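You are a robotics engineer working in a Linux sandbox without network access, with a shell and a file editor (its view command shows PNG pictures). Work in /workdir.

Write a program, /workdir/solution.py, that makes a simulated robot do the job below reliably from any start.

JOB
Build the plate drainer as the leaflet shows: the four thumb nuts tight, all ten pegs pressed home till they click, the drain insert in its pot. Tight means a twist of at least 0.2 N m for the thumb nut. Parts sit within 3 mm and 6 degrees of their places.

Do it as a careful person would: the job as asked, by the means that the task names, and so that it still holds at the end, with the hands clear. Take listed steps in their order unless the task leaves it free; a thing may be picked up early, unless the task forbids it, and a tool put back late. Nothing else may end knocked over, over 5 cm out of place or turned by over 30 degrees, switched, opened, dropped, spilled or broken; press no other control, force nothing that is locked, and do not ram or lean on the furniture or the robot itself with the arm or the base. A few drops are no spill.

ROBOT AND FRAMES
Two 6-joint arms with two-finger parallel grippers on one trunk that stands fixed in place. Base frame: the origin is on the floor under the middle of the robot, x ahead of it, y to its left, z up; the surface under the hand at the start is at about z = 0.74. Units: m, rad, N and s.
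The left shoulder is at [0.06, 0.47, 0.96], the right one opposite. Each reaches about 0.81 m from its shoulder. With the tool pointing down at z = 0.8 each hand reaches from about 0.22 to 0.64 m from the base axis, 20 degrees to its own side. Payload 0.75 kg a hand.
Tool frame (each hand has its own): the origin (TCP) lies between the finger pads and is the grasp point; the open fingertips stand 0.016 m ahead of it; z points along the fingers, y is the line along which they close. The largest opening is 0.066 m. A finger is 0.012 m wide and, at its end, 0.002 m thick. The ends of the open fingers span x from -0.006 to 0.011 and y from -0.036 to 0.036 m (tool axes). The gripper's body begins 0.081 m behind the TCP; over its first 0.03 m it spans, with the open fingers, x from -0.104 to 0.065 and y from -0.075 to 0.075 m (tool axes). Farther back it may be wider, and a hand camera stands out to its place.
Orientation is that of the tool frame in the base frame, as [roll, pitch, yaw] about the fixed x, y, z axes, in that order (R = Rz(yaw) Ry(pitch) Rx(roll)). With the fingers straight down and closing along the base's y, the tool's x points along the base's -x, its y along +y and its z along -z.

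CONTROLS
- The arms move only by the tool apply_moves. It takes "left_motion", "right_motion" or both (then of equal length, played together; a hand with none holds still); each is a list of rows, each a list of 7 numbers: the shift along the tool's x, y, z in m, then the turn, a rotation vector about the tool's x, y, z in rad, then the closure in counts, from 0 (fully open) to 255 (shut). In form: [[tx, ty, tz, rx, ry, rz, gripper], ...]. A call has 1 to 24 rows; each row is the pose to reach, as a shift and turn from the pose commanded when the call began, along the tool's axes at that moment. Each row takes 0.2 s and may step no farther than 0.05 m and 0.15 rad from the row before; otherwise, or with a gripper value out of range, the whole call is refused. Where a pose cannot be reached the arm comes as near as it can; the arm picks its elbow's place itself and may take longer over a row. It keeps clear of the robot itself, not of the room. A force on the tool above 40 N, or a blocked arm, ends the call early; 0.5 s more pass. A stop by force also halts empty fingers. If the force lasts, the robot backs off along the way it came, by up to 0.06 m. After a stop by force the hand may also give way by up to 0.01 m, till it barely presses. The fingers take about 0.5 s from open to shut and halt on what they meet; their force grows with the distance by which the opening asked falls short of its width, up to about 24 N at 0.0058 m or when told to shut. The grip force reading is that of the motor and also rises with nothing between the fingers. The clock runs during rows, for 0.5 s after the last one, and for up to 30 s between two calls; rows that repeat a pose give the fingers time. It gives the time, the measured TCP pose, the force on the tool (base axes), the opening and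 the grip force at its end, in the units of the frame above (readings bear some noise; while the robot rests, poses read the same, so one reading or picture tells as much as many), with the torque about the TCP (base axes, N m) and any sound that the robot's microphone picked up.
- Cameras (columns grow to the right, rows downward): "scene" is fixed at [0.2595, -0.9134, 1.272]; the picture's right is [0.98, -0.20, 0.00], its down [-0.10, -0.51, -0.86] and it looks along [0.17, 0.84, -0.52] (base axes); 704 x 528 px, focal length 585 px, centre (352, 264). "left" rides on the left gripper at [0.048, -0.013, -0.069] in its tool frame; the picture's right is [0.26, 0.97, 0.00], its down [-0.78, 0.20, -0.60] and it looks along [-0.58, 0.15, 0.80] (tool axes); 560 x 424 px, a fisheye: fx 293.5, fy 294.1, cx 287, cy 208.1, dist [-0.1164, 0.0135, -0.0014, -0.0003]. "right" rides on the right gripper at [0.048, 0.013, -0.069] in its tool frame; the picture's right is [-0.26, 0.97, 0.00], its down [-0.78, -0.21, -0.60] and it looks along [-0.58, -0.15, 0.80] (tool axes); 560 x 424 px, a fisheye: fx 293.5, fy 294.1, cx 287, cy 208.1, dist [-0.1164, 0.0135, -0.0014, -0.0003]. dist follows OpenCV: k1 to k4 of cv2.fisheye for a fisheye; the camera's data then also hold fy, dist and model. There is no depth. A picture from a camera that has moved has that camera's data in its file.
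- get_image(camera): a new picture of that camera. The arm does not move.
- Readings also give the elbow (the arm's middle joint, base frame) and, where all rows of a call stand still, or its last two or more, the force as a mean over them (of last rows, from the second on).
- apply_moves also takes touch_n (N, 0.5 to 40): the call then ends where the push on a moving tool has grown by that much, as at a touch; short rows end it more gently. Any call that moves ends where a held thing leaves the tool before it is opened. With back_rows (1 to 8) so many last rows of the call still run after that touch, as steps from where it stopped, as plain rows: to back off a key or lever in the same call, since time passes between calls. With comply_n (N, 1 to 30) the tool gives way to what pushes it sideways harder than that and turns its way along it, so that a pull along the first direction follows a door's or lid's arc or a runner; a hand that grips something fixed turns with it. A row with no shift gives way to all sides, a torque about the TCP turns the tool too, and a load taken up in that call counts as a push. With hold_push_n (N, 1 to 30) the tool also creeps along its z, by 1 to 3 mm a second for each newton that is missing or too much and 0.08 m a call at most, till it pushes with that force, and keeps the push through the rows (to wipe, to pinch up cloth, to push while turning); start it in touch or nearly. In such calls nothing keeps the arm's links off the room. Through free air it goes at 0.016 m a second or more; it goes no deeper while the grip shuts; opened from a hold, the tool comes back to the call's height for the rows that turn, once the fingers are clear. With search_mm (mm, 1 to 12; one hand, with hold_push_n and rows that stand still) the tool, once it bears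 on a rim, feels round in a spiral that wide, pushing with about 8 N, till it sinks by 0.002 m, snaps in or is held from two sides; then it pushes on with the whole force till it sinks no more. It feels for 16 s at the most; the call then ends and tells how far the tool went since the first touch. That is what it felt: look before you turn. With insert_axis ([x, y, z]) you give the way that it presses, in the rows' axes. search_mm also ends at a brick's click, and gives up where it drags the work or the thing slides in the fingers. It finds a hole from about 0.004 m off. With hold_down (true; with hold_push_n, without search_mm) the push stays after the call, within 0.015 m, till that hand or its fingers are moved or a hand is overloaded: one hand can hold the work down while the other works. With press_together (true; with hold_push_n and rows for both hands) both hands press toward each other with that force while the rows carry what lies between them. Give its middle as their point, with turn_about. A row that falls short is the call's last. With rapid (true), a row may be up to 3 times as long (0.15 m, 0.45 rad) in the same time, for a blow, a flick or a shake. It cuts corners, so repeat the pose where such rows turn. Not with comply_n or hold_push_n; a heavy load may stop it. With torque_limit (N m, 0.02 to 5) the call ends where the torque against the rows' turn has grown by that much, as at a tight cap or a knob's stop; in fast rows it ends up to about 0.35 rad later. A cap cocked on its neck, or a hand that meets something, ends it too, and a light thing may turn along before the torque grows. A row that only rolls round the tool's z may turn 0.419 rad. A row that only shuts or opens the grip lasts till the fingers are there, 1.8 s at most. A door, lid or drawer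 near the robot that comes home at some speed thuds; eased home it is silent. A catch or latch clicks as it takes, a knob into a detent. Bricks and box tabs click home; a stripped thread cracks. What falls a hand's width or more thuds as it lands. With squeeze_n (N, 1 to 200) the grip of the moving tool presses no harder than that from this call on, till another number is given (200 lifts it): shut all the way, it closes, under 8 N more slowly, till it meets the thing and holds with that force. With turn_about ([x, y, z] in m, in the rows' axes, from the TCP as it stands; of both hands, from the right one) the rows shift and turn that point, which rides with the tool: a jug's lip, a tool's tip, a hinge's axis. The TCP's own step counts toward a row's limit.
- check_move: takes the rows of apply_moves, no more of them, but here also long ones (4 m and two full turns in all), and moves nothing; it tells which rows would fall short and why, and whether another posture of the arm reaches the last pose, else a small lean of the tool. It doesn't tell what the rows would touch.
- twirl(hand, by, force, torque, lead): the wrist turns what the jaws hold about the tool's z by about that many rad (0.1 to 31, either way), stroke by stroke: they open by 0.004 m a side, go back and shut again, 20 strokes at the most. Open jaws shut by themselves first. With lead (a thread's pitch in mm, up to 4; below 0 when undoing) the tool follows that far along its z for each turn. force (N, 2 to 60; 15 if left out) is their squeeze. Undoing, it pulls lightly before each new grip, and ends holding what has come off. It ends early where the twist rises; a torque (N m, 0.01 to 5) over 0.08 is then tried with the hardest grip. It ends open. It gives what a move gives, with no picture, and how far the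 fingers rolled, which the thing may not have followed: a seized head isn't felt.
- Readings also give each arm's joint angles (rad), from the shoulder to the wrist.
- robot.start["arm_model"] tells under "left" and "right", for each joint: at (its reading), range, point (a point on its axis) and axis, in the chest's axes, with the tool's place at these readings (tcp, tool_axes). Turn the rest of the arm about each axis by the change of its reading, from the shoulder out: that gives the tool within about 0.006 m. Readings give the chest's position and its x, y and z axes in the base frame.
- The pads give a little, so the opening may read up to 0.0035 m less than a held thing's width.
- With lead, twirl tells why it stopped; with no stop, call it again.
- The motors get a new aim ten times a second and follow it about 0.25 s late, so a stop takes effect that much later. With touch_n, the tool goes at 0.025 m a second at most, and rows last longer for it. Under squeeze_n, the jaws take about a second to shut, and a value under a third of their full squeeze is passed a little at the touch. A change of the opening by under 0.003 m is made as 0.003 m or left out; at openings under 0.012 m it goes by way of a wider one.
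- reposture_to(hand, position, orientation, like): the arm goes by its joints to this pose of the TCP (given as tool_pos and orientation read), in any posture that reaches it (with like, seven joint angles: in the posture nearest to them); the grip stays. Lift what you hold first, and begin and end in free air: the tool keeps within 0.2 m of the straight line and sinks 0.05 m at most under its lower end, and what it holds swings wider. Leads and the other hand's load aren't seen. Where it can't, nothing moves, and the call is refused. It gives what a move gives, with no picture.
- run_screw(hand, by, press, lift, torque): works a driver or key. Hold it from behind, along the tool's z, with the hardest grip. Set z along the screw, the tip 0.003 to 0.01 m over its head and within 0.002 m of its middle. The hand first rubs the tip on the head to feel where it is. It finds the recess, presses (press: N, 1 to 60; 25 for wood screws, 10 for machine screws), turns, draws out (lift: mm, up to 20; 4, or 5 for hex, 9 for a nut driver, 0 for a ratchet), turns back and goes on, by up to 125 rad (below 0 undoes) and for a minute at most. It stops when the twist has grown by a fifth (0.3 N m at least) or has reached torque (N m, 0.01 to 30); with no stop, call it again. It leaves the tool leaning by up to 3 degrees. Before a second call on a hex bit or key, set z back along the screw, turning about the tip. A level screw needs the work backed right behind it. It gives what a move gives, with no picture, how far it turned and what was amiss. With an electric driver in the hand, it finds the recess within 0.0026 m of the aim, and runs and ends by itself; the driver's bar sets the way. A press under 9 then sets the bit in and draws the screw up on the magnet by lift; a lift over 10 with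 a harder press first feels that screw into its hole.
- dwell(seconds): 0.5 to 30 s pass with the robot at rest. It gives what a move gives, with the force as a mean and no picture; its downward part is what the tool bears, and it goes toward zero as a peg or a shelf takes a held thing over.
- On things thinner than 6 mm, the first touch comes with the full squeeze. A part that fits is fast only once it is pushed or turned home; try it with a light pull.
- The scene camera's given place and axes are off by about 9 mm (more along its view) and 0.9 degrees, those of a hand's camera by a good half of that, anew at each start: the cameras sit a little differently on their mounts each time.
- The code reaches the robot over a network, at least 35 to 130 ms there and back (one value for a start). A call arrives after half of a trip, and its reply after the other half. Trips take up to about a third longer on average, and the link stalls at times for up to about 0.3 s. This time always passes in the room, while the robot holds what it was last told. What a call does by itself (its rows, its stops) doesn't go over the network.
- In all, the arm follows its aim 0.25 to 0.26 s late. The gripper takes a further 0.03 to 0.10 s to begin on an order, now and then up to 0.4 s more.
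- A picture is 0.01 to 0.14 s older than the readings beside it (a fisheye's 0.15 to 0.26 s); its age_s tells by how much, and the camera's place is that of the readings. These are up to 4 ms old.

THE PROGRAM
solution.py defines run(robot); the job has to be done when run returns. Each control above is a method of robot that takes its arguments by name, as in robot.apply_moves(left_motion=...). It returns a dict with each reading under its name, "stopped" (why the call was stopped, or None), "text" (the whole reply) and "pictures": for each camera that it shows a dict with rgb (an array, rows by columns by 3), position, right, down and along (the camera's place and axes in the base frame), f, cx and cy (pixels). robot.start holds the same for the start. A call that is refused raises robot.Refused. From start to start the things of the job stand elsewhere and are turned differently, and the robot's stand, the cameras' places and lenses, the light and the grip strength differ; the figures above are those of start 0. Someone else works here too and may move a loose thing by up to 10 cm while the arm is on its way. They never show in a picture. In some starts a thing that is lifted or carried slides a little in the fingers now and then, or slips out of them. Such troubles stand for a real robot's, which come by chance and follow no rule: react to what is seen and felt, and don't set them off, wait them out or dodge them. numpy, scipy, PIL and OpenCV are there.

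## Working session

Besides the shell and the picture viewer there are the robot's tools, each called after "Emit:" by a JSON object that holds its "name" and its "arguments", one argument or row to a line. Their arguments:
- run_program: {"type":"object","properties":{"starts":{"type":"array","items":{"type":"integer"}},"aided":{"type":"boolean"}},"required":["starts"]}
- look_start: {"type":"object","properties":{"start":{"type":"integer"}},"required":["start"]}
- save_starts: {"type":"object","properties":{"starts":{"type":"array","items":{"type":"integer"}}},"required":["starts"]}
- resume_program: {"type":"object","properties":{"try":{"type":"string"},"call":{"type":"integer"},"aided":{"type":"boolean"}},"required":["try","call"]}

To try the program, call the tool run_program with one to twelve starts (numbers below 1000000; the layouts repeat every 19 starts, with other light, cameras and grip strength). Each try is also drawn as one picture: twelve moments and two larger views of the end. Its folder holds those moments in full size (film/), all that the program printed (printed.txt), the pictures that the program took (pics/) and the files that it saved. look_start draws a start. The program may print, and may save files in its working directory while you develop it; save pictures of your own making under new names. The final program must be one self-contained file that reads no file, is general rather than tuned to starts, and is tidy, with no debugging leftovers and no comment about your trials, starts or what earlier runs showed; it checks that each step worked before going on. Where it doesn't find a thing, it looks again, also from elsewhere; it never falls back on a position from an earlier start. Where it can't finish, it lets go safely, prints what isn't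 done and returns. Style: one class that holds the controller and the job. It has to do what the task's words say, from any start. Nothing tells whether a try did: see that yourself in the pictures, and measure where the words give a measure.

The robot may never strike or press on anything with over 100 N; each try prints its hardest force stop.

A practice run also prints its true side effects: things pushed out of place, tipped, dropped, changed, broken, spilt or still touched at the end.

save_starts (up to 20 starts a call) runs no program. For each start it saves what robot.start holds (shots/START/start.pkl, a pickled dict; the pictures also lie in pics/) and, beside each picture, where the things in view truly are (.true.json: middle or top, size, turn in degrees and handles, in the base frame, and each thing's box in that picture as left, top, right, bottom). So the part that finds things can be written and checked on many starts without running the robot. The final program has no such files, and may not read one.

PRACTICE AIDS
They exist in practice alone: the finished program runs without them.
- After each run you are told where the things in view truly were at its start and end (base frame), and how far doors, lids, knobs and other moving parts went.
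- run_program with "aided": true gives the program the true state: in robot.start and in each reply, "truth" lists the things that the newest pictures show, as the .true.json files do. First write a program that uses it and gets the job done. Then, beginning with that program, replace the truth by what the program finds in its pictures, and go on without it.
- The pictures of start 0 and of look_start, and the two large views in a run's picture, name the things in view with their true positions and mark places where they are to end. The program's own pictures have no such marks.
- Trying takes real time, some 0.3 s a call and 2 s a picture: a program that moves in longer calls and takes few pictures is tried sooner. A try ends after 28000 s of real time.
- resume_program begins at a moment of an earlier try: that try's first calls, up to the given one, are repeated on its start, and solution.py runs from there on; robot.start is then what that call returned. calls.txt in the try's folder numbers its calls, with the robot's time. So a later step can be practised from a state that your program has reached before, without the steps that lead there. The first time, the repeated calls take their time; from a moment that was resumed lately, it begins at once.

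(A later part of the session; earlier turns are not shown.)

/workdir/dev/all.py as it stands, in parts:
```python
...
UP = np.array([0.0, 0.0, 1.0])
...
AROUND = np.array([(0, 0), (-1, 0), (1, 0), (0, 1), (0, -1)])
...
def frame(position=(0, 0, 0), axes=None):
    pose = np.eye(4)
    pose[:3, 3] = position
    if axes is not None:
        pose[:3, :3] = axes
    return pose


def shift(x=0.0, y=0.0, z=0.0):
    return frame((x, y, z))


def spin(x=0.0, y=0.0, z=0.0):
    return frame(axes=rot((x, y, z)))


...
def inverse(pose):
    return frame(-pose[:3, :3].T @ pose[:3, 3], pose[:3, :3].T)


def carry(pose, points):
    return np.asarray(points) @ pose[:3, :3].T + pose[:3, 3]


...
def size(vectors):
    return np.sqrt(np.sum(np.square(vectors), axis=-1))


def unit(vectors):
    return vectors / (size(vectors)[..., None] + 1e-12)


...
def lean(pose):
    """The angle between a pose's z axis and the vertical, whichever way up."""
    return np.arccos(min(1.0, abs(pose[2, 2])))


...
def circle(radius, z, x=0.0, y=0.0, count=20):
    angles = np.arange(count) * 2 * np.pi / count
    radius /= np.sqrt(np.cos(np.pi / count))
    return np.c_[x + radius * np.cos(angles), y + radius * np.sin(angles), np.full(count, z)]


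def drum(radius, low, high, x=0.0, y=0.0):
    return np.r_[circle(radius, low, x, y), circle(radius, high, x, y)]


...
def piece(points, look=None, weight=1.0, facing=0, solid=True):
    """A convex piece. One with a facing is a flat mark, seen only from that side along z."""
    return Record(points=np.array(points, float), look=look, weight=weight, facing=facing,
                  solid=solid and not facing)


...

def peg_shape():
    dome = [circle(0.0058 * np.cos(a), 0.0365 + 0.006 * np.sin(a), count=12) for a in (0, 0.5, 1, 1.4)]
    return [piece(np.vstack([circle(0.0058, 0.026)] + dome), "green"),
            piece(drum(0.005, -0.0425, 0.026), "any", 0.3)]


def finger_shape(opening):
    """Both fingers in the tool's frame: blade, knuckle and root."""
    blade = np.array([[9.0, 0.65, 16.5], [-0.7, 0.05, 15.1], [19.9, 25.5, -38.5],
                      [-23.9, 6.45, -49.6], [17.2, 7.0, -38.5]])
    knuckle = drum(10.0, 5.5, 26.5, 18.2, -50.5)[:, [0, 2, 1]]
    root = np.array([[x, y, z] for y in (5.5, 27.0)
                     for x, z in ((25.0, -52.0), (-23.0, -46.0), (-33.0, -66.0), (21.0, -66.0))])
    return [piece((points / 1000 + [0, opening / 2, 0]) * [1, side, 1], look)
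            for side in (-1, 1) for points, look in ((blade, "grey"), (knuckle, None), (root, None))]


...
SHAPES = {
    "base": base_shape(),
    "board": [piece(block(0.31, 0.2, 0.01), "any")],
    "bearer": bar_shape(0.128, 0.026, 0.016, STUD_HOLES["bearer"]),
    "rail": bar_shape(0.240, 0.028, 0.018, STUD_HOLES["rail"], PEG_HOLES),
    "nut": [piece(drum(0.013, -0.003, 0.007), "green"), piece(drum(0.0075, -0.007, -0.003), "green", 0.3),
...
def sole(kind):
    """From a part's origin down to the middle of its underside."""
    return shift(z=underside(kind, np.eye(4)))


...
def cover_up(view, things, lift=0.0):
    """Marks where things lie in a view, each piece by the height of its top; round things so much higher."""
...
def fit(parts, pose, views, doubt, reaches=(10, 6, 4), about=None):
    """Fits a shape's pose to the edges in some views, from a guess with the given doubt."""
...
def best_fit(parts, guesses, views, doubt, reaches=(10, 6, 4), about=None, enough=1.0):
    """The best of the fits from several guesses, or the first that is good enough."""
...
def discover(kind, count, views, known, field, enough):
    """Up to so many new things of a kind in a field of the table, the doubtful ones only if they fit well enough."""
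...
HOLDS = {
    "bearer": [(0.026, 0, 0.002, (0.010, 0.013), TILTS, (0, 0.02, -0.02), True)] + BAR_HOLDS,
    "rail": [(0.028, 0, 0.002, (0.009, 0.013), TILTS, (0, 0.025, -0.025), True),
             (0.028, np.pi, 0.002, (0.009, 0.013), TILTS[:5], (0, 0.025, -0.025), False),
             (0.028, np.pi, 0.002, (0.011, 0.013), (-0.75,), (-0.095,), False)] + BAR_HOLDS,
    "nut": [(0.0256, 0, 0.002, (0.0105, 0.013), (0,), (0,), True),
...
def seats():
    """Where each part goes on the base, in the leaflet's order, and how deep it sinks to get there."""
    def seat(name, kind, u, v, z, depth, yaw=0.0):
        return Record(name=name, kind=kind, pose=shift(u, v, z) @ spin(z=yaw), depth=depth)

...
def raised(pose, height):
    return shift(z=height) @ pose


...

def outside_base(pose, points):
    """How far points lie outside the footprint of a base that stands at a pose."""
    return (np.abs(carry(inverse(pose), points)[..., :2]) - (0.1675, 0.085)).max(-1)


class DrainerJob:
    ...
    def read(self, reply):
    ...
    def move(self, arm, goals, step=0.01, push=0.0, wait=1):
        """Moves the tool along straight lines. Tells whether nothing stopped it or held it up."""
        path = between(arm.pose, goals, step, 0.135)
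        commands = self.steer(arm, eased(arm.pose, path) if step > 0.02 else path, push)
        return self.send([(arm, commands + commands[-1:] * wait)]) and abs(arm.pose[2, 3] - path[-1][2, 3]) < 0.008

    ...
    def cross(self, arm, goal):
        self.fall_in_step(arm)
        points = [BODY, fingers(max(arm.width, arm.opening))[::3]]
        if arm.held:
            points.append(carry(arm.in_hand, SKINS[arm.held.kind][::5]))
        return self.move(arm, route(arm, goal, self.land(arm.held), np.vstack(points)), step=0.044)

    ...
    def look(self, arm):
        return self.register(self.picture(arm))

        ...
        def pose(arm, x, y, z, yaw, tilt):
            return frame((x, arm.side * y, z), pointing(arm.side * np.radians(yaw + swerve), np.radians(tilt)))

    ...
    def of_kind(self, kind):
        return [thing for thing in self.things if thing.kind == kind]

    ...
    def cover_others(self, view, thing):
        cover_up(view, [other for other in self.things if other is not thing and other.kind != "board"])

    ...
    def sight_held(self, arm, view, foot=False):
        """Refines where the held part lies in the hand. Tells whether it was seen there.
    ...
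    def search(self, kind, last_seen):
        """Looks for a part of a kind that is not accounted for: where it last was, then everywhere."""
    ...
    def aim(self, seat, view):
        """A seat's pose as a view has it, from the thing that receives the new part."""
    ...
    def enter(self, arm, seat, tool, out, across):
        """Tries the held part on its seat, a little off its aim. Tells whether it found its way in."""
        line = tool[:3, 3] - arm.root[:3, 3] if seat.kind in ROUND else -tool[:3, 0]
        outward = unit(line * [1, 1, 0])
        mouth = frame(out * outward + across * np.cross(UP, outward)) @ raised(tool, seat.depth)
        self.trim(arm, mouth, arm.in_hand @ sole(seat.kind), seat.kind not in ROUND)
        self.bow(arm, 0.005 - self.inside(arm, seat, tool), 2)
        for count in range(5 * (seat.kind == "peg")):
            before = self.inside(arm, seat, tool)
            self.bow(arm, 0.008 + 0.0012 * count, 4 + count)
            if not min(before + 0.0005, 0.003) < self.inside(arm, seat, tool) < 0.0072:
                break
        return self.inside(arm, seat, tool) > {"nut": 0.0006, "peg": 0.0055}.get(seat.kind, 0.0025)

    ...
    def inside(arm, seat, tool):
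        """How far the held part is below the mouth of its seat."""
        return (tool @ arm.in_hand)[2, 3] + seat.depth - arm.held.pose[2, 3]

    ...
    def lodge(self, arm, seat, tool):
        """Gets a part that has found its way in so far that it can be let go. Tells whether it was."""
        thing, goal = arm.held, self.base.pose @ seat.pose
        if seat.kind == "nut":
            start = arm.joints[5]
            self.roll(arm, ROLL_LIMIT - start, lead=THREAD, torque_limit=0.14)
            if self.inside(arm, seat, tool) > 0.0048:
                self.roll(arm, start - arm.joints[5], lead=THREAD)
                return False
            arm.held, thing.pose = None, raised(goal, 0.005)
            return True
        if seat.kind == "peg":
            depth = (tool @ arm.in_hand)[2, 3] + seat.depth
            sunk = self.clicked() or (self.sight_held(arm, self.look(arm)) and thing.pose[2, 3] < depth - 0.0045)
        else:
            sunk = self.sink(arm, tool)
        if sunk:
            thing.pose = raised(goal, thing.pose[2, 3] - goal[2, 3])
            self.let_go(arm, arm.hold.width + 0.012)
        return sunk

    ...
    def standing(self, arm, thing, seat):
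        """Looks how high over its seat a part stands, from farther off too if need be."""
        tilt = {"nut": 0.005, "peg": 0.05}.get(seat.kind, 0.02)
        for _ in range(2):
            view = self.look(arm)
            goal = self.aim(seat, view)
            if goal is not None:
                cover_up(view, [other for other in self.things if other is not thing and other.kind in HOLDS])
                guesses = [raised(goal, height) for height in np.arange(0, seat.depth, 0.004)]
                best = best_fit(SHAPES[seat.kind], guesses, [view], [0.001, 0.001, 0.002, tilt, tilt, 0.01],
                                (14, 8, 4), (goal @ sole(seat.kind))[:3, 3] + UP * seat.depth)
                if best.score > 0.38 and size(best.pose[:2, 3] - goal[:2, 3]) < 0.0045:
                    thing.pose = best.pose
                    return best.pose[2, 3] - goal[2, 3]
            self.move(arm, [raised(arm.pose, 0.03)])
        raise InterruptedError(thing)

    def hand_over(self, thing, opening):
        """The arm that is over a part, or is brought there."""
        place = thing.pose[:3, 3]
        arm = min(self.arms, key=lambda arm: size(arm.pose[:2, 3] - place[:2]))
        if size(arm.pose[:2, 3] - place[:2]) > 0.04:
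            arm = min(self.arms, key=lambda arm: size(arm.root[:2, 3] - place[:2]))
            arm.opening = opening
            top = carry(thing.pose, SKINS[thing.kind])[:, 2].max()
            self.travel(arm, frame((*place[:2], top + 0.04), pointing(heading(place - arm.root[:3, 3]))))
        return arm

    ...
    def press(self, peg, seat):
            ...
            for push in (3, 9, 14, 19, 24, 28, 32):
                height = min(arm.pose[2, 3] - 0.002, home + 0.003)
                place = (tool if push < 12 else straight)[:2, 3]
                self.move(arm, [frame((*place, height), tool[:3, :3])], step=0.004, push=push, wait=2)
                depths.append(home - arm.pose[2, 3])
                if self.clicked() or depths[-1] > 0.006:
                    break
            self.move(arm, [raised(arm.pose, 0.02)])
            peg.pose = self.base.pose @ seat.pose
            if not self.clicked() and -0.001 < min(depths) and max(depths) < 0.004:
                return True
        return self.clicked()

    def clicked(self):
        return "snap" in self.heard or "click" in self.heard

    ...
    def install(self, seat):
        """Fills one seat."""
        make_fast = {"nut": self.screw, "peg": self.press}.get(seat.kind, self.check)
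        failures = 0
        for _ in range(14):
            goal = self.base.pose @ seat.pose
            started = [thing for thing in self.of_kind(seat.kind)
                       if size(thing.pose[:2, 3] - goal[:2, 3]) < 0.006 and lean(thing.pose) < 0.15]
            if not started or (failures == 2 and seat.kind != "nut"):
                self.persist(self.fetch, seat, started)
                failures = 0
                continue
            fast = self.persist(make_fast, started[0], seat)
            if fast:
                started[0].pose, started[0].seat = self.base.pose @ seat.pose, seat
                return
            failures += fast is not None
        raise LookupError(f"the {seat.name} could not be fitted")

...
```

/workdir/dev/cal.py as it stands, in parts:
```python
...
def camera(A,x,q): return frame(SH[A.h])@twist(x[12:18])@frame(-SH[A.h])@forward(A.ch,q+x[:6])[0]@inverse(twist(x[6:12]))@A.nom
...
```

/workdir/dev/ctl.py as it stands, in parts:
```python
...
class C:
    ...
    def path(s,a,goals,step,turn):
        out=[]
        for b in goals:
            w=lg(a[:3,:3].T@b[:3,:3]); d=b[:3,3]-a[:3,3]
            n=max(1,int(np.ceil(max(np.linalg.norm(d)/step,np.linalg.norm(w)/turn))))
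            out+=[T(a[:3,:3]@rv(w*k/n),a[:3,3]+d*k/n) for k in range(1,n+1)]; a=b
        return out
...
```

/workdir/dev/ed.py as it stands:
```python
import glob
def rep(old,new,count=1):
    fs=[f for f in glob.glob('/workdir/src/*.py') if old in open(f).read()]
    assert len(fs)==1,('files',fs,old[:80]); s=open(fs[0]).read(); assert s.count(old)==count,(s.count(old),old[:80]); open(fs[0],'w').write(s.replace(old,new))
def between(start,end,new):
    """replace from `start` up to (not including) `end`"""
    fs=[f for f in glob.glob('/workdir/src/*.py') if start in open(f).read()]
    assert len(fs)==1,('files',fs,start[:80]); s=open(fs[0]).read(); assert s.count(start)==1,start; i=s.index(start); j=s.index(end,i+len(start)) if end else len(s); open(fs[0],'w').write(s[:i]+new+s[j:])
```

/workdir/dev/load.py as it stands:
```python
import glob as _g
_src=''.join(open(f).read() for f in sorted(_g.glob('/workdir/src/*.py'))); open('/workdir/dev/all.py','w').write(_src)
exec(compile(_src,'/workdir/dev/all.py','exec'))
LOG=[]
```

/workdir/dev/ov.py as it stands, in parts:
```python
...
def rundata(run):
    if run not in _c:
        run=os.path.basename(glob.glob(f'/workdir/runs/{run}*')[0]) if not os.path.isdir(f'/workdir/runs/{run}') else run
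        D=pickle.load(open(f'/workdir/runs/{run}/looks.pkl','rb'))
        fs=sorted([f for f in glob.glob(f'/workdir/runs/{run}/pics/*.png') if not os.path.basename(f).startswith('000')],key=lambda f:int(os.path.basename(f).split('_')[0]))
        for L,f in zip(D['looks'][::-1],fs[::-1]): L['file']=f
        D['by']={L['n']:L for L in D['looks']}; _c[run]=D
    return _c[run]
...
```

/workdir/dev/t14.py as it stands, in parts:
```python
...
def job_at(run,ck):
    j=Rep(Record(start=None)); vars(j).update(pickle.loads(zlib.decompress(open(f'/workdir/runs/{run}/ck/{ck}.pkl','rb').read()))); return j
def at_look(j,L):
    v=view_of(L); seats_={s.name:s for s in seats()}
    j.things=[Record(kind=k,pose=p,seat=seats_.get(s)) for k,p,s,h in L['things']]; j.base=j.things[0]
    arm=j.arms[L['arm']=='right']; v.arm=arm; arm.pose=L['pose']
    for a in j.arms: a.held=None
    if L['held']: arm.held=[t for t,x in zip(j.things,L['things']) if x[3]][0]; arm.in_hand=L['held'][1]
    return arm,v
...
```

```bash
cd /workdir && cat > dev/t42.py <<'EOF'
exec(open('/workdir/dev/t14.py').read().split("if __name__")[0])
import re
SE={s.name:s for s in seats()}
def model(r,low=.026,shaft=.005):
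    dome=[circle(r*np.cos(a),0.0425-r+r*np.sin(a),count=16) for a in (0,0.35,.7,1.05,1.4)]
    return [piece(np.vstack([circle(r,low)]+dome),"green"),piece(drum(shaft,-0.0425,low),"any",0.3)]
M={'old':SHAPES['peg'],'5.8':model(.0058),'6.0':model(.006),'6.2':model(.0062),'6.0/.025':model(.006,.025),'6.0/.0245':model(.006,.0245),'6.0/.027':model(.006,.027)}
def one(run):
    cv2.setNumThreads(1); D=rundata(run); T=open(f'/workdir/runs/{run}/log.txt').read(); cks=sorted(int(os.path.basename(f)[:-4]) for f in glob.glob(f'/workdir/runs/{run}/ck/*.pkl')); j=job_at(run,cks[-1]); R={k:[] for k in M}
    for m in re.finditer(r'> press peg@\S+ l\d+ (peg (\d) of the (\w+) row)\n.*?look #(\d+)',T,re.S):
        if m[2]=='1': continue
        arm,v=at_look(j,D['by'][int(m[4])]); seat=SE['peg %d of the %s row'%(int(m[2])-1,m[3])]; goal=j.aim(seat,v)
        me=[t for t in j.things if t.seat and t.seat.name==seat.name]
        if goal is None or not me: continue
        cover_up(v,[t for t in j.things if t is not me[0] and t.kind in HOLDS]); dome=carry(goal,[0,0,.033]); los=unit(v.camera[:3,3]-dome)
        for k,parts in M.items():
            r=fit(parts,goal,[v],[.01]*3+[.003]*3,(10,6,4,4,4))
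            if r.count>45 and r.score>.5: d=r.pose[:3,3]-goal[:3,3]; R[k].append((d@los*1000,size(d-los*(d@los))*1000,r.score,d[2]*1000))
    return run,R
runs=[os.path.basename(d) for d in sorted(glob.glob('/workdir/runs/04[679]_*')+glob.glob('/workdir/runs/053_*'))]
with mp.Pool(2) as p:
    A={k:[] for k in M}
    for run,R in p.imap(one,runs):
        if R['old']: print(run,len(R['old']),' | '.join('%s %.1f s%.2f'%(k,np.median([x[0] for x in v]),np.mean([x[2] for x in v])) for k,v in R.items() if v))
        for k in M: A[k]+=R[k]
for k,v in A.items(): v=np.array(v); print(k,len(v),'median',np.median(v,0),'sd',v.std(0))
EOF
time ./py dev/t42.py
```

```text
046_start52 7 old 2.4 s0.76 | 5.8 2.0 s0.77 | 6.0 -0.0 s0.78 | 6.2 -2.1 s0.78 | 6.0/.025 -2.0 s0.75 | 6.0/.0245 -4.2 s0.74 | 6.0/.027 2.3 s0.79
046_start55 8 old 5.2 s0.84 | 5.8 4.5 s0.84 | 6.0 1.7 s0.86 | 6.2 -0.3 s0.87 | 6.0/.025 -0.1 s0.85 | 6.0/.0245 -1.1 s0.83 | 6.0/.027 3.3 s0.84
046_start59 8 old 4.4 s0.81 | 5.8 3.4 s0.80 | 6.0 1.4 s0.81 | 6.2 -0.5 s0.81 | 6.0/.025 -0.7 s0.79 | 6.0/.0245 -1.6 s0.77 | 6.0/.027 4.1 s0.82
047_start44 7 old 5.4 s0.82 | 5.8 4.4 s0.82 | 6.0 2.8 s0.83 | 6.2 0.7 s0.83 | 6.0/.025 -0.2 s0.82 | 6.0/.0245 -1.2 s0.81 | 6.0/.027 4.7 s0.82
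047_start45 6 old 4.1 s0.77 | 5.8 3.0 s0.77 | 6.0 1.4 s0.77 | 6.2 -1.4 s0.76 | 6.0/.025 -1.0 s0.77 | 6.0/.0245 -2.5 s0.75 | 6.0/.027 3.4 s0.75
047_start48 5 old 5.2 s0.81 | 5.8 5.1 s0.81 | 6.0 2.6 s0.82 | 6.2 0.5 s0.81 | 6.0/.025 0.4 s0.80 | 6.0/.0245 -0.8 s0.79 | 6.0/.027 4.4 s0.80
047_start51 6 old 4.8 s0.82 | 5.8 4.2 s0.82 | 6.0 1.9 s0.83 | 6.2 -0.2 s0.83 | 6.0/.025 -0.3 s0.81 | 6.0/.0245 -1.5 s0.80 | 6.0/.027 4.0 s0.82
049_start47 4 old 4.5 s0.85 | 5.8 4.0 s0.85 | 6.0 2.0 s0.85 | 6.2 -0.2 s0.86 | 6.0/.025 -0.7 s0.83 | 6.0/.0245 -2.0 s0.84 | 6.0/.027 4.0 s0.85
049_start50 8 old 5.0 s0.79 | 5.8 4.1 s0.80 | 6.0 2.0 s0.81 | 6.2 -0.0 s0.82 | 6.0/.025 -0.8 s0.80 | 6.0/.0245 -2.1 s0.79 | 6.0/.027 4.3 s0.80
049_start53 7 old 5.1 s0.85 | 5.8 4.3 s0.85 | 6.0 1.9 s0.85 | 6.2 -0.3 s0.83 | 6.0/.025 -0.5 s0.84 | 6.0/.0245 -1.8 s0.83 | 6.0/.027 4.1 s0.83
053_start65 6 old 4.9 s0.82 | 5.8 4.5 s0.82 | 6.0 3.0 s0.82 | 6.2 1.4 s0.81 | 6.0/.025 -0.1 s0.83 | 6.0/.0245 -1.7 s0.82 | 6.0/.027 3.6 s0.77
053_start67 6 old 2.2 s0.82 | 5.8 1.0 s0.82 | 6.0 -0.4 s0.81 | 6.2 -1.7 s0.80 | 6.0/.025 -1.3 s0.80 | 6.0/.0245 -2.8 s0.80 | 6.0/.027 0.4 s0.81
053_start71 9 old 4.3 s0.83 | 5.8 3.7 s0.83 | 6.0 1.2 s0.84 | 6.2 -1.0 s0.83 | 6.0/.025 -0.3 s0.83 | 6.0/.0245 -1.4 s0.82 | 6.0/.027 2.7 s0.83
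053_start73 6 old 3.8 s0.79 | 5.8 2.4 s0.79 | 6.0 0.4 s0.80 | 6.2 -1.9 s0.79 | 6.0/.025 -2.3 s0.78 | 6.0/.0245 -3.9 s0.77 | 6.0/.027 3.0 s0.79
old 93 median [4.4849 0.9375 0.825  3.3564] sd [1.444  0.6829 0.055  1.3208]
5.8 91 median [3.7474 0.9466 0.8233 2.8024] sd [1.4889 0.69   0.0552 1.398 ]
6.0 88 median [1.6455 0.927  0.8337 1.0696] sd [1.4827 0.7017 0.0525 1.4477]
6.2 84 median [-0.5273  0.9128  0.823  -0.8121] sd [1.5708 0.6918 0.0525 1.6249]
6.0/.025 84 median [-0.7224  0.9015  0.8226 -0.5384] sd [1.2886 0.6928 0.0551 1.3125]
6.0/.0245 78 median [-1.8003  0.9096  0.8121 -1.3882] sd [1.3243 0.6732 0.0543 1.2793]
6.0/.027 92 median [3.5259 1.0296 0.8125 2.209 ] sd [1.8412 0.7116 0.0521 1.5808]
real	0m10.996s
user	0m18.768s
sys	0m0.381s
```

```bash
cd /workdir && cat > dev/t43.py <<'EOF'
exec(open('/workdir/dev/t14.py').read().split("if __name__")[0])
import re
SE={s.name:s for s in seats()}
def model(r,low=.026,shaft=.005):
    dome=[circle(r*np.cos(a),0.0425-r+r*np.sin(a),count=16) for a in (0,0.35,.7,1.05,1.4)]
    return [piece(np.vstack([circle(r,low)]+dome),"green"),piece(drum(shaft,-0.0425,low),"any",0.3)]
M={'old':SHAPES['peg'],'new':model(.006,.0255)}
def one(run):
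    cv2.setNumThreads(1); D=rundata(run); T=open(f'/workdir/runs/{run}/log.txt').read(); cks=sorted(int(os.path.basename(f)[:-4]) for f in glob.glob(f'/workdir/runs/{run}/ck/*.pkl')); j=job_at(run,cks[-1]); out=[]
    for m in re.finditer(r'> start \w+ (peg \d of the \w+ row)\n(.*?)< start (\w+)',T,re.S):
        if m[3]!='True' or m[2].count('> enter')>8: continue
        seat=SE[m[1]]; ns=[int(n) for n in re.findall(r'look #(\d+)',m[2])]
        if not re.search(r'> lodge.*\n +look',m[2]): continue
        row=dict(run=run,seat=m[1],tries=m[2].count('> enter'))
        first=re.search(r'> enter.*?\n(.*?)< enter (\w+)',m[2],re.S); z=float(re.findall(r'app \w+ \([^,]*,[^,]*,([^)]*)\)',first[1])[-1])/1000
        for k,parts in M.items():
            SHAPES['peg']=parts; g=None
            for n in ns:
                arm,v=at_look(j,D['by'][n])
                if g is not None: arm.in_hand=g
                j.sight_held(arm,v,n!=ns[-1]); g=arm.in_hand
                if n==ns[0]: g0=g; goal0=j.aim(seat,v); p0=arm.pose
            goal=j.aim(seat,v)
            if goal is None or goal0 is None: break
            foot=carry(arm.held.pose,[0,0,-.0425])-carry(goal,[0,0,-.0425]); f0=carry(arm.pose@g0,[0,0,-.0425])-carry(goal,[0,0,-.0425]); out_=unit(-arm.pose[:3,0]*[1,1,0])
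            row[k]=[foot[2]*1000,foot@out_*1000,f0[2]*1000,(carry(frame((*p0[:2,3],z),p0[:3,:3])@g0,[0,0,-.0425])[2]-carry(goal0,[0,0,-.0425])[2]-.0135)*1000,first[2]=='True']
        else: out.append(row)
    return out
runs=[os.path.basename(d) for d in sorted(glob.glob('/workdir/runs/04[679]_*')+glob.glob('/workdir/runs/053_*'))]
with mp.Pool(2) as p: R=sum(p.map(one,runs),[])
print(len(R),'first-try',np.mean([r['tries']==1 for r in R]))
for k in M:
    a=np.array([r[k] for r in R]); ok=a[:,4]>0
    print(k,'lodge height %.1f+-%.1f'%(np.median(a[:,0]),a[:,0].std()),'foot outward %.1f+-%.1f'%(np.median(a[:,1]),a[:,1].std()),'height by first look %.1f+-%.1f'%(np.median(a[ok,2]),a[ok,2].std()),'touch',np.percentile(a[~ok,3],[10,25,50,75,90]),'end of enter',np.percentile(a[ok,3],[0,10,50,90,100]))
EOF
time ./py dev/t43.py
```

```text
136 first-try 0.6470588235294118
old lodge height 5.9+-1.1 foot outward -1.9+-1.6 height by first look 5.7+-0.7 touch [-1.6773 -1.4754 -0.0868  1.2436  2.2806] end of enter [-9.6403 -8.399  -7.697  -7.298  -5.999 ]
new lodge height 5.2+-1.0 foot outward -1.6+-1.2 height by first look 5.1+-0.9 touch [-1.9329 -1.256  -0.4135  0.7543  1.0157] end of enter [-10.6288  -9.2243  -8.2027  -7.2149  -6.1335]
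real	1m16.981s
user	2m13.538s
sys	0m0.607s
```

```bash
cd /workdir && cat > dev/e1.py <<'EOF'
exec(open('/workdir/dev/ed.py').read())
between('''def peg_shape():''','''def finger_shape(''','''def peg_shape():
    dome = [circle(0.006 * np.cos(a), 0.0365 + 0.006 * np.sin(a), count=16) for a in np.linspace(0, 1.4, 5)]
    return [piece(np.vstack([circle(0.006, 0.0255)] + dome), "green"),
            piece(drum(0.005, -0.0425, 0.0255), "any", 0.3)]


''')
rep('''self.inside(arm, seat, tool) < 0.0072:''','''self.inside(arm, seat, tool) < 0.0077:''')
rep('''"peg": 0.0055}.get''','''"peg": 0.006}.get''')
rep('''thing.pose[2, 3] < depth - 0.0045)''','''thing.pose[2, 3] < depth - 0.005)''')
between('''        tilt = {"nut": 0.005, "peg": 0.05}''','''    def hand_over(''','''        tilt = {"nut": 0.005, "peg": 0.1}.get(seat.kind, 0.02)
        mouth = sole(seat.kind) @ shift(z=seat.depth)
        stands = [shift(z=height) for height in np.arange(0, seat.depth, 0.004)]
        if seat.kind == "peg":
            stands = [mouth @ spin(x, y) @ inverse(mouth) @ shift(z=0.005) for x, y in AROUND * 0.1]
        for _ in range(2):
            view = self.look(arm)
            goal = self.aim(seat, view)
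            if goal is not None:
                cover_up(view, [other for other in self.things if other is not thing and other.kind in HOLDS])
                best = best_fit(SHAPES[seat.kind], goal @ stands, [view], [0.001, 0.001, 0.002, tilt, tilt, 0.01],
                                (14, 8, 4), (goal @ mouth)[:3, 3])
                if best.score > 0.38 and off_seat(seat.kind, best.pose, goal) < 0.0045:
                    thing.pose = best.pose
                    return best.pose[2, 3] - goal[2, 3]
            self.move(arm, [raised(arm.pose, 0.03)])
        raise InterruptedError(thing)

''')
rep('''def outside_base(''','''def off_seat(kind, pose, goal):
    """How far sideways the underside of a part is from its goal."""
    return size((pose @ sole(kind))[:2, 3] - goal[:2, 3])


def outside_base(''')
rep('''if size(thing.pose[:2, 3] - goal[:2, 3]) < 0.006 and lean(thing.pose) < 0.15]''','''if off_seat(seat.kind, thing.pose, goal) < 0.006 and lean(thing.pose) < 0.2]''')
rep('''            peg.pose = self.base.pose @ seat.pose
            if not self.clicked() and -0.001 < min(depths) and max(depths) < 0.004:
                return True
''','''            if self.clicked() or -0.001 < min(depths) <= max(depths) < 0.004:
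                return True
            arm.setbacks.append(tool)
''')
EOF
python3 dev/e1.py; cat > dev/t44.py <<'EOF'
exec(open('/workdir/dev/t14.py').read().split("if __name__")[0])
import re
SE={s.name:s for s in seats()}
def stand(j,L,seat):
    arm,v=at_look(j,L); j.look=lambda a:v; j.move=lambda *a,**k:None
    g=j.base.pose@seat.pose; peg=min(j.of_kind('peg'),key=lambda t:size(t.pose[:3,3]-g[:3,3]))
    try: h=j.standing(arm,peg,seat)
    except InterruptedError: return None
    g=j.base.pose@seat.pose; d=carry(peg.pose,[0,0,.0365])-carry(g,[0,0,.0365]); o=unit(-arm.pose[:3,0]*[1,1,0])
    return h*1000,d@o*1000,d@np.cross(UP,o)*1000
def one(run):
    cv2.setNumThreads(1); D=rundata(run); T=open(f'/workdir/runs/{run}/log.txt').read(); cks=sorted(int(os.path.basename(f)[:-4]) for f in glob.glob(f'/workdir/runs/{run}/ck/*.pkl')); j=job_at(run,cks[-1])
    return run,[stand(j,D['by'][int(m[2])],SE[m[1]]) for m in re.finditer(r'> press peg@\S+ l\d+ (peg \d of the \w+ row)\n.*?look #(\d+)',T,re.S)]
if __name__=='__main__':
    runs=[os.path.basename(d) for d in sorted(glob.glob('/workdir/runs/04[679]_*')+glob.glob('/workdir/runs/053_*'))]
    with mp.Pool(2) as p:
        for run,R in p.imap(one,runs): print(run,' '.join('None' if r is None else '%.1f(%.0f,%.0f)'%r for r in R))
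    run='053_start71'; D=rundata(run); j=job_at(run,890); seat=SE['peg 4 of the near row']
    for n in (918,926,936,945,953,962,971,982): print(n,np.round(stand(j,D['by'][n],seat),1))
    V=[at_look(j,D['by'][n])[1] for n in (980,982,984)]
    for t in discover('peg',1,V,j.things,j.field,.56): print(t.pose[:3,3],t.pose[:3,2],off_seat('peg',t.pose,j.base.pose@seat.pose))
EOF
time ./py dev/t44.py
```

```text
046_start52 4.9(0,4) 4.7(-3,1) 5.0(2,-2) 4.7(0,-2) 4.2(2,0) 4.7(-1,-1) 5.0(-0,1) 4.5(-4,-0) 5.3(3,-1) 5.4(2,2) 4.7(-2,-1) 4.8(1,2) 4.7(-1,1) 4.7(2,2) 5.1(-1,1) 5.1(8,1) 5.1(9,0)
046_start54 
046_start55 4.9(-1,3) 4.8(1,0) 5.0(1,-2) 5.8(-1,-1) 5.6(-4,-0) 4.8(1,-2) 5.1(-1,2) 5.6(-1,1) 4.7(-3,1) 4.6(2,0) 4.7(1,1) 4.9(4,1) 4.8(2,1) 4.6(-2,1) 5.9(-2,1) 5.4(-4,-1)
046_start59 4.9(1,3) 5.2(3,-0) 5.0(-2,-0) 5.3(-2,1) 5.1(-2,2) 4.9(4,1) 5.8(1,2) 4.9(-3,0) 5.3(-1,-1) 4.6(-3,0) 5.3(-2,1)
047_start44 5.1(-1,-1) 5.1(-1,3) 5.2(2,-1) 5.9(-1,3) 6.0(-1,1) 5.7(0,3) 5.7(0,1) 6.0(-2,1) 5.5(-2,3) 4.7(-4,2)
047_start45 5.2(-2,-0) 5.1(1,-6) 5.4(-4,1) 5.1(-2,2) 4.9(1,1) 5.0(-2,2) 5.3(1,3) 5.1(-2,2) 4.9(-2,1) 4.7(-2,0)
047_start48 5.6(2,-5) 4.9(2,-1) 5.7(-4,0) 4.7(-2,0) 5.7(-1,1) 5.6(-3,0) 5.8(-2,0) 5.8(-2,1) 5.4(1,1) 5.4(0,1)
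047_start51 5.4(-0,6) 5.7(-0,3) 5.5(2,1) 5.2(2,-2) 5.3(-1,0) 5.4(2,-1) 5.5(-2,1) 5.7(-2,-0) 5.6(-1,1) 5.3(-1,1)
049_start47 4.8(0,-0) 4.8(-1,-1) 5.3(2,0) 4.4(-4,1) 5.5(-2,-0) 5.3(2,-2) 5.0(1,1) 5.8(-2,0) 5.6(0,-1) 5.2(1,-1)
049_start50 4.9(1,-2) 5.2(1,-0) 4.5(-1,-0) 5.3(-0,-1) 5.2(-1,-1) 5.0(-0,-1) 4.9(-0,-0) 5.9(-2,-0) 5.5(-1,-0) 5.3(-2,-0)
049_start53 4.8(1,-1) 5.1(2,2) 4.6(2,-3) 3.4(-2,1) 5.0(0,0) 5.1(0,6) 5.3(2,-1) 6.4(5,0) 5.7(0,0) 5.3(-2,0)
049_start56 
053_start65 4.4(3,-1) 5.4(2,-2) 5.3(-1,0) 5.6(-2,1) 5.3(-2,2) 4.5(-1,-1) 6.0(-1,2) 5.6(-1,0) 5.0(-2,1) 4.7(-3,1)
053_start67 4.7(0,1) 5.2(-1,1) 5.9(2,1) 5.6(-3,0) 5.5(-2,0) 5.0(-0,1) 5.0(-1,3) 5.8(-2,1) 5.0(-0,0) 5.0(-3,-1)
053_start71 4.7(1,-1) 4.8(2,-1) 4.9(0,-1) 4.8(1,-1) 5.5(-3,1) 5.7(1,-2) 5.4(3,-4) 5.2(3,2) 5.7(0,-1) 6.0(8,-3) 6.6(6,-3) 5.3(6,-3)
053_start73 5.2(-1,1) 4.8(2,-1) 5.5(-1,2) 5.2(-4,1) 5.3(-1,-0) 4.8(-1,0) 4.7(3,0) 5.1(-2,0) 5.1(-4,-0) 5.0(-2,-0)
918 [ 5.7  0.2 -1.5]
926 [ 6.2  4.  -1.3]
936 [ 6.   6.5 -1.9]
945 [ 6.   8.2 -2.7]
953 [ 5.6  9.6 -2.4]
962 [ 5.5  5.9 -3.1]Traceback (most recent call last):
  File "/workdir/dev/t44.py", line 19, in <module>
    for n in (918,926,936,945,953,962,971,982): print(n,np.round(stand(j,D['by'][n],seat),1))
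                                                        ~~~~~~~~^^^^^^^^^^^^^^^^^^^^^^^^^^^^
    return _wrapfunc(a, 'round', decimals=decimals, out=out)
    return _wrapit(obj, method, *args, **kwds)
    result = getattr(arr, method)(*args, **kwds)
TypeError: unsupported operand type(s) for *: 'NoneType' and 'float'

real	0m11.373s
user	0m19.354s
sys	0m0.343s
```

```bash
cd /workdir && cat > dev/t45.py <<'EOF'
exec(open('/workdir/dev/t44.py').read().split("if __name__==")[0].replace('.split("if __name__")','.split("if __na"+"me__")'))
run='053_start71'; D=rundata(run); j=job_at(run,890); seat=SE['peg 4 of the near row']
_f=fit
def fit(parts,*a,**k):
    r=_f(parts,*a,**k); print('   ',[k for k,v in SHAPES.items() if v is parts],'%.2f'%r.score,r.count,r.pose[:3,3]); return r
for n in (971,982): print(n,stand(j,D['by'][n],seat))
fit=_f
V=[at_look(j,D['by'][n])[1] for n in (980,982,984)]
print([(t.kind,t.pose[:3,3]) for t in j.things if t.kind=='peg' and not t.seat])
_b=best_posture
def best_posture(k,g,v):
    r=_b(k,g,v); print('   cand',g[0][:3,3],'%.2f'%r.score,r.count,r.pose[:3,3],np.degrees(lean(r.pose))); return r
for t in discover('peg',1,V,j.things,j.field,.56): print(t.pose[:3,3],t.pose[:3,2],off_seat('peg',t.pose,j.base.pose@seat.pose))
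EOF
./py dev/t45.py
```

```text
    ['base'] 0.65 154 [0.3923 0.0437 0.7397]
    ['rail'] 0.84 122 [0.3522 0.0879 0.7714]
    ['rail'] 0.85 122 [0.3521 0.0882 0.7726]
    ['rail'] 0.84 121 [0.3524 0.0875 0.7701]
    ['peg'] 0.13 60 [0.3495 0.0569 0.8156]
    ['peg'] 0.12 64 [0.3509 0.0566 0.8153]
    ['peg'] 0.06 50 [0.3436 0.0571 0.8152]
    ['peg'] 0.13 65 [0.3493 0.053  0.8155]
    ['peg'] 0.26 56 [0.3485 0.0597 0.8153]
    ['base'] 0.65 155 [0.3923 0.0438 0.7397]
    ['rail'] 0.84 122 [0.3522 0.0879 0.7714]
    ['rail'] 0.84 122 [0.3521 0.0882 0.7726]
    ['rail'] 0.84 121 [0.3524 0.0875 0.7701]
    ['peg'] 0.13 60 [0.3495 0.0569 0.8156]
    ['peg'] 0.12 64 [0.3509 0.0566 0.8154]
    ['peg'] 0.07 50 [0.3436 0.0571 0.8152]
    ['peg'] 0.12 65 [0.3493 0.053  0.8155]
    ['peg'] 0.26 56 [0.3487 0.0597 0.8152]
971 None
    ['base'] 0.74 187 [0.3926 0.0439 0.7398]
    ['rail'] 0.77 116 [0.3524 0.088  0.7715]
    ['rail'] 0.77 116 [0.3522 0.0883 0.7726]
    ['rail'] 0.75 116 [0.3527 0.0875 0.7702]
    ['peg'] 0.13 60 [0.3491 0.0554 0.8146]
    ['peg'] 0.11 64 [0.3519 0.0554 0.8143]
    ['peg'] 0.05 52 [0.3445 0.0568 0.8142]
    ['peg'] 0.22 63 [0.3488 0.0524 0.8143]
    ['peg'] 0.30 55 [0.3499 0.0601 0.814 ]
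    ['base'] 0.74 185 [0.3926 0.0438 0.7398]
    ['rail'] 0.77 116 [0.3524 0.088  0.7715]
    ['rail'] 0.77 116 [0.3522 0.0883 0.7725]
    ['rail'] 0.75 116 [0.3527 0.0875 0.7702]
    ['peg'] 0.13 60 [0.3492 0.0554 0.8145]
    ['peg'] 0.11 64 [0.3519 0.0555 0.8142]
    ['peg'] 0.05 52 [0.3448 0.0565 0.8143]
    ['peg'] 0.22 63 [0.3488 0.0524 0.8143]
    ['peg'] 0.33 56 [0.3504 0.06   0.814 ]
982 None
[('peg', array([ 0.5262, -0.2601,  0.793 ]))]
   cand [0.36  0.06  0.793] 0.18 99 [0.3576 0.0618 0.7934] 0.0314872667136804
   cand [ 0.6   -0.033  0.793] 0.21 41 [ 0.5962 -0.0346  0.7903] 0.007391349479959561
   cand [0.639 0.087 0.793] 0.26 37 [0.6396 0.0878 0.7937] 0.0065395157938185795
   cand [0.657 0.111 0.793] 0.28 36 [0.6558 0.1114 0.7921] 0.0035224934498471003
   cand [ 0.675 -0.06   0.793] 0.29 37 [ 0.6732 -0.0609  0.7917] 0.00978361227770019
   cand [0.717 0.156 0.793] 0.25 34 [0.7168 0.1574 0.793 ] 0.006601713728005481
   cand [0.357 0.099 0.793] 0.08 55 [0.3575 0.0991 0.7924] 0.01383908651089108
   cand [0.378 0.168 0.793] 0.13 15 [0.3777 0.168  0.7929] 0.0004096521260588085
   cand [0.66  0.09  0.793] 0.40 36 [0.658  0.0896 0.7917] 0.00998552452047697
[0.658  0.0896 0.7917] [-0.0002  0.      1.    ] 0.311530236908495
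```

```bash
cd /workdir && cat > dev/t46.py <<'EOF'
exec(open('/workdir/dev/t14.py').read().split("if __name__")[0])
import re
def one(run):
    cv2.setNumThreads(1); D=rundata(run); T=open(f'/workdir/runs/{run}/log.txt').read(); cks=sorted(int(os.path.basename(f)[:-4]) for f in glob.glob(f'/workdir/runs/{run}/ck/*.pkl')); j=job_at(run,cks[-1]); o=[]
    for m in re.finditer(r'look #(\d+)\n +- sight_loose peg@\(([^)]*)\)',T):
        arm,v=at_look(j,D['by'][int(m[1])]); p=np.array(eval(m[2]))/1000; t=min(j.of_kind('peg'),key=lambda t:size(t.pose[:3,3]-p))
        j.cover_others(v,t); r=best_fit(SHAPES['peg'],[shift(x,y)@t.pose for x,y in AROUND*.005],[v],[.003,.003,.0015,.015,.015,.04],(14,8,4),enough=.5)
        o.append('%.2f(%.2f,%.2f)'%(r.score,*r.scores))
    return run,o
runs=[os.path.basename(d) for d in sorted(glob.glob('/workdir/runs/04[679]_*')+glob.glob('/workdir/runs/053_*'))]
with mp.Pool(2) as p:
    for run,o in p.imap(one,runs): print(run,' '.join(o))
EOF
./py dev/t46.py; cat dev/t33.py; ./py dev/ov.py 053_start71 893 987 -c 2 -s 1
```

```text
046_start52 0.84(0.94,0.60) 0.77(0.91,0.39) 0.66(0.73,0.52) 0.71(0.80,0.54) 0.74(0.92,0.39) 0.73(0.88,0.39) 0.69(0.73,0.58) 0.66(0.76,0.44) 0.77(0.91,0.44) 0.80(0.90,0.46) 0.81(0.91,0.47) 0.80(0.89,0.51) 0.23(0.14,0.55)
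046_start54 
046_start55 0.76(0.87,0.52) 0.84(0.95,0.55) 0.78(0.95,0.44) 0.80(0.94,0.50) 0.67(0.80,0.37) 0.79(0.87,0.44) 0.66(0.80,0.37) 0.73(0.89,0.39) 0.83(0.95,0.40) 0.84(0.94,0.49) 0.84(0.92,0.54) 0.71(0.87,0.34) 0.79(0.93,0.47)
046_start59 0.81(0.94,0.50) 0.80(0.92,0.52) 0.76(0.89,0.46) 0.56(0.57,0.52) 0.70(0.79,0.49) 0.77(0.91,0.47) 0.74(0.83,0.54) 0.69(0.76,0.51) 0.75(0.88,0.46) 0.70(0.76,0.52)
047_start44 0.82(0.93,0.54) 0.83(0.93,0.57) 0.78(0.89,0.48) 0.75(0.85,0.48) 0.75(0.84,0.49) 0.84(0.92,0.61) 0.77(0.91,0.43) 0.77(0.85,0.56) 0.72(0.82,0.47) 0.76(0.87,0.46)
047_start45 0.81(0.89,0.59) 0.75(0.88,0.44) 0.78(0.88,0.54) 0.78(0.88,0.53) 0.78(0.87,0.56) 0.75(0.84,0.54) 0.71(0.79,0.54) 0.80(0.93,0.49) 0.79(0.91,0.49) 0.80(0.90,0.52)
047_start48 0.81(0.91,0.57) 0.77(0.83,0.63) 0.80(0.91,0.55) 0.74(0.86,0.46) 0.61(0.62,0.58) 0.82(0.92,0.58) 0.70(0.76,0.56) 0.72(0.79,0.54) 0.65(0.69,0.56) 0.62(0.71,0.40)
047_start51 0.80(0.93,0.55) 0.80(0.93,0.54) 0.72(0.86,0.40) 0.80(0.91,0.56) 0.67(0.72,0.53) 0.77(0.92,0.45) 0.80(0.89,0.57) 0.75(0.86,0.50) 0.78(0.90,0.46) 0.77(0.91,0.40)
049_start47 0.80(0.90,0.60) 0.77(0.89,0.54) 0.78(0.90,0.54) 0.73(0.90,0.34) 0.77(0.94,0.39) 0.77(0.86,0.57) 0.77(0.86,0.57) 0.77(0.93,0.40) 0.76(0.94,0.37) 0.79(0.92,0.42)
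049_start50 0.83(0.96,0.56) 0.75(0.90,0.41) 0.79(0.91,0.56) 0.72(0.84,0.49) 0.77(0.90,0.49) 0.80(0.90,0.49) 0.79(0.92,0.53) 0.82(0.95,0.53) 0.73(0.85,0.46) 0.64(0.71,0.50)
049_start53 0.84(0.91,0.61) 0.85(0.91,0.68) 0.84(0.91,0.65) 0.74(0.84,0.48) 0.77(0.88,0.50) 0.80(0.88,0.57) 0.82(0.90,0.62) 0.73(0.84,0.44) 0.66(0.71,0.53) 0.78(0.87,0.51)
049_start56 
053_start65 0.83(0.92,0.67) 0.83(0.92,0.64) 0.74(0.81,0.58) 0.71(0.81,0.48) 0.74(0.80,0.62) 0.84(0.95,0.61) 0.79(0.89,0.59) 0.82(0.92,0.63) 0.77(0.87,0.51) 0.73(0.83,0.49)
053_start67 0.81(0.87,0.65) 0.79(0.90,0.54) 0.78(0.91,0.49) 0.84(0.95,0.57) 0.81(0.92,0.54) 0.78(0.90,0.51) 0.79(0.90,0.54) 0.83(0.94,0.54) 0.81(0.94,0.50) 0.84(0.90,0.65)
053_start71 0.84(0.90,0.70) 0.86(0.95,0.68) 0.77(0.81,0.67) 0.82(0.88,0.63) 0.56(0.55,0.59) 0.57(0.57,0.58) 0.78(0.86,0.58) 0.54(0.49,0.70) 0.69(0.76,0.52) 0.75(0.86,0.50) 0.42(0.38,0.52) 0.17(0.12,0.34) 0.57(0.62,0.44) 0.14(0.12,0.21)
053_start73 0.70(0.76,0.46) 0.77(0.92,0.45) 0.74(0.85,0.51) 0.70(0.82,0.42) 0.78(0.93,0.41) 0.76(0.86,0.56) 0.76(0.91,0.41) 0.79(0.92,0.48) 0.79(0.92,0.48) 0.69(0.75,0.52)
exec(open('/workdir/dev/t14.py').read().split("if __name__")[0])
def one(run):
    cv2.setNumThreads(1)
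    j,V=surveyed(run); vars(j).update(pickle.load(open('dev/cache/J%s.pkl'%run[9:],'rb')))
    for v in V: v.arm=j.arms[v.arm.name=='right']; j.register(v)
    global best_posture
    bp=_bp; log=[]
    def best_posture(kind,g,v):
        r=bp(kind,g,v); log.append((kind,r)); return r
    j.take_stock(V); o='%s(%d)'%(run[4:],int(run[9:])%19)
    for kind in COUNTS:
        rs=[r for k,r in log if k==kind]; acc=[r for r in rs if any(r.pose is t.pose for t in j.things)]
        rej=[r for r in rs if r.count>20 and all(size(r.pose[:3,3]-t.pose[:3,3])>.03 for t in j.of_kind(kind))]
        o+=' %s %s/%.2f'%(kind[:3],' '.join('%.2f'%s for s in sorted(r.score for r in acc)[:2]),max([r.score for r in rej],default=0))
    if len(sys.argv)>1:
        for k,r in log:
            if k=='peg' and r.score>.2: print(r.pose[:3,3],'l%.0f %.2f'%(np.degrees(lean(r.pose)),r.score),r.scores.round(2),r.count,any(r.pose is t.pose for t in j.things))
    return o
_bp=best_posture
R=[r for r in allruns() if len(sys.argv)<2 or r[9:] in sys.argv[1:]]
with mp.Pool(2) as p:
    for o in p.imap(one,R): print(o,flush=True)
```

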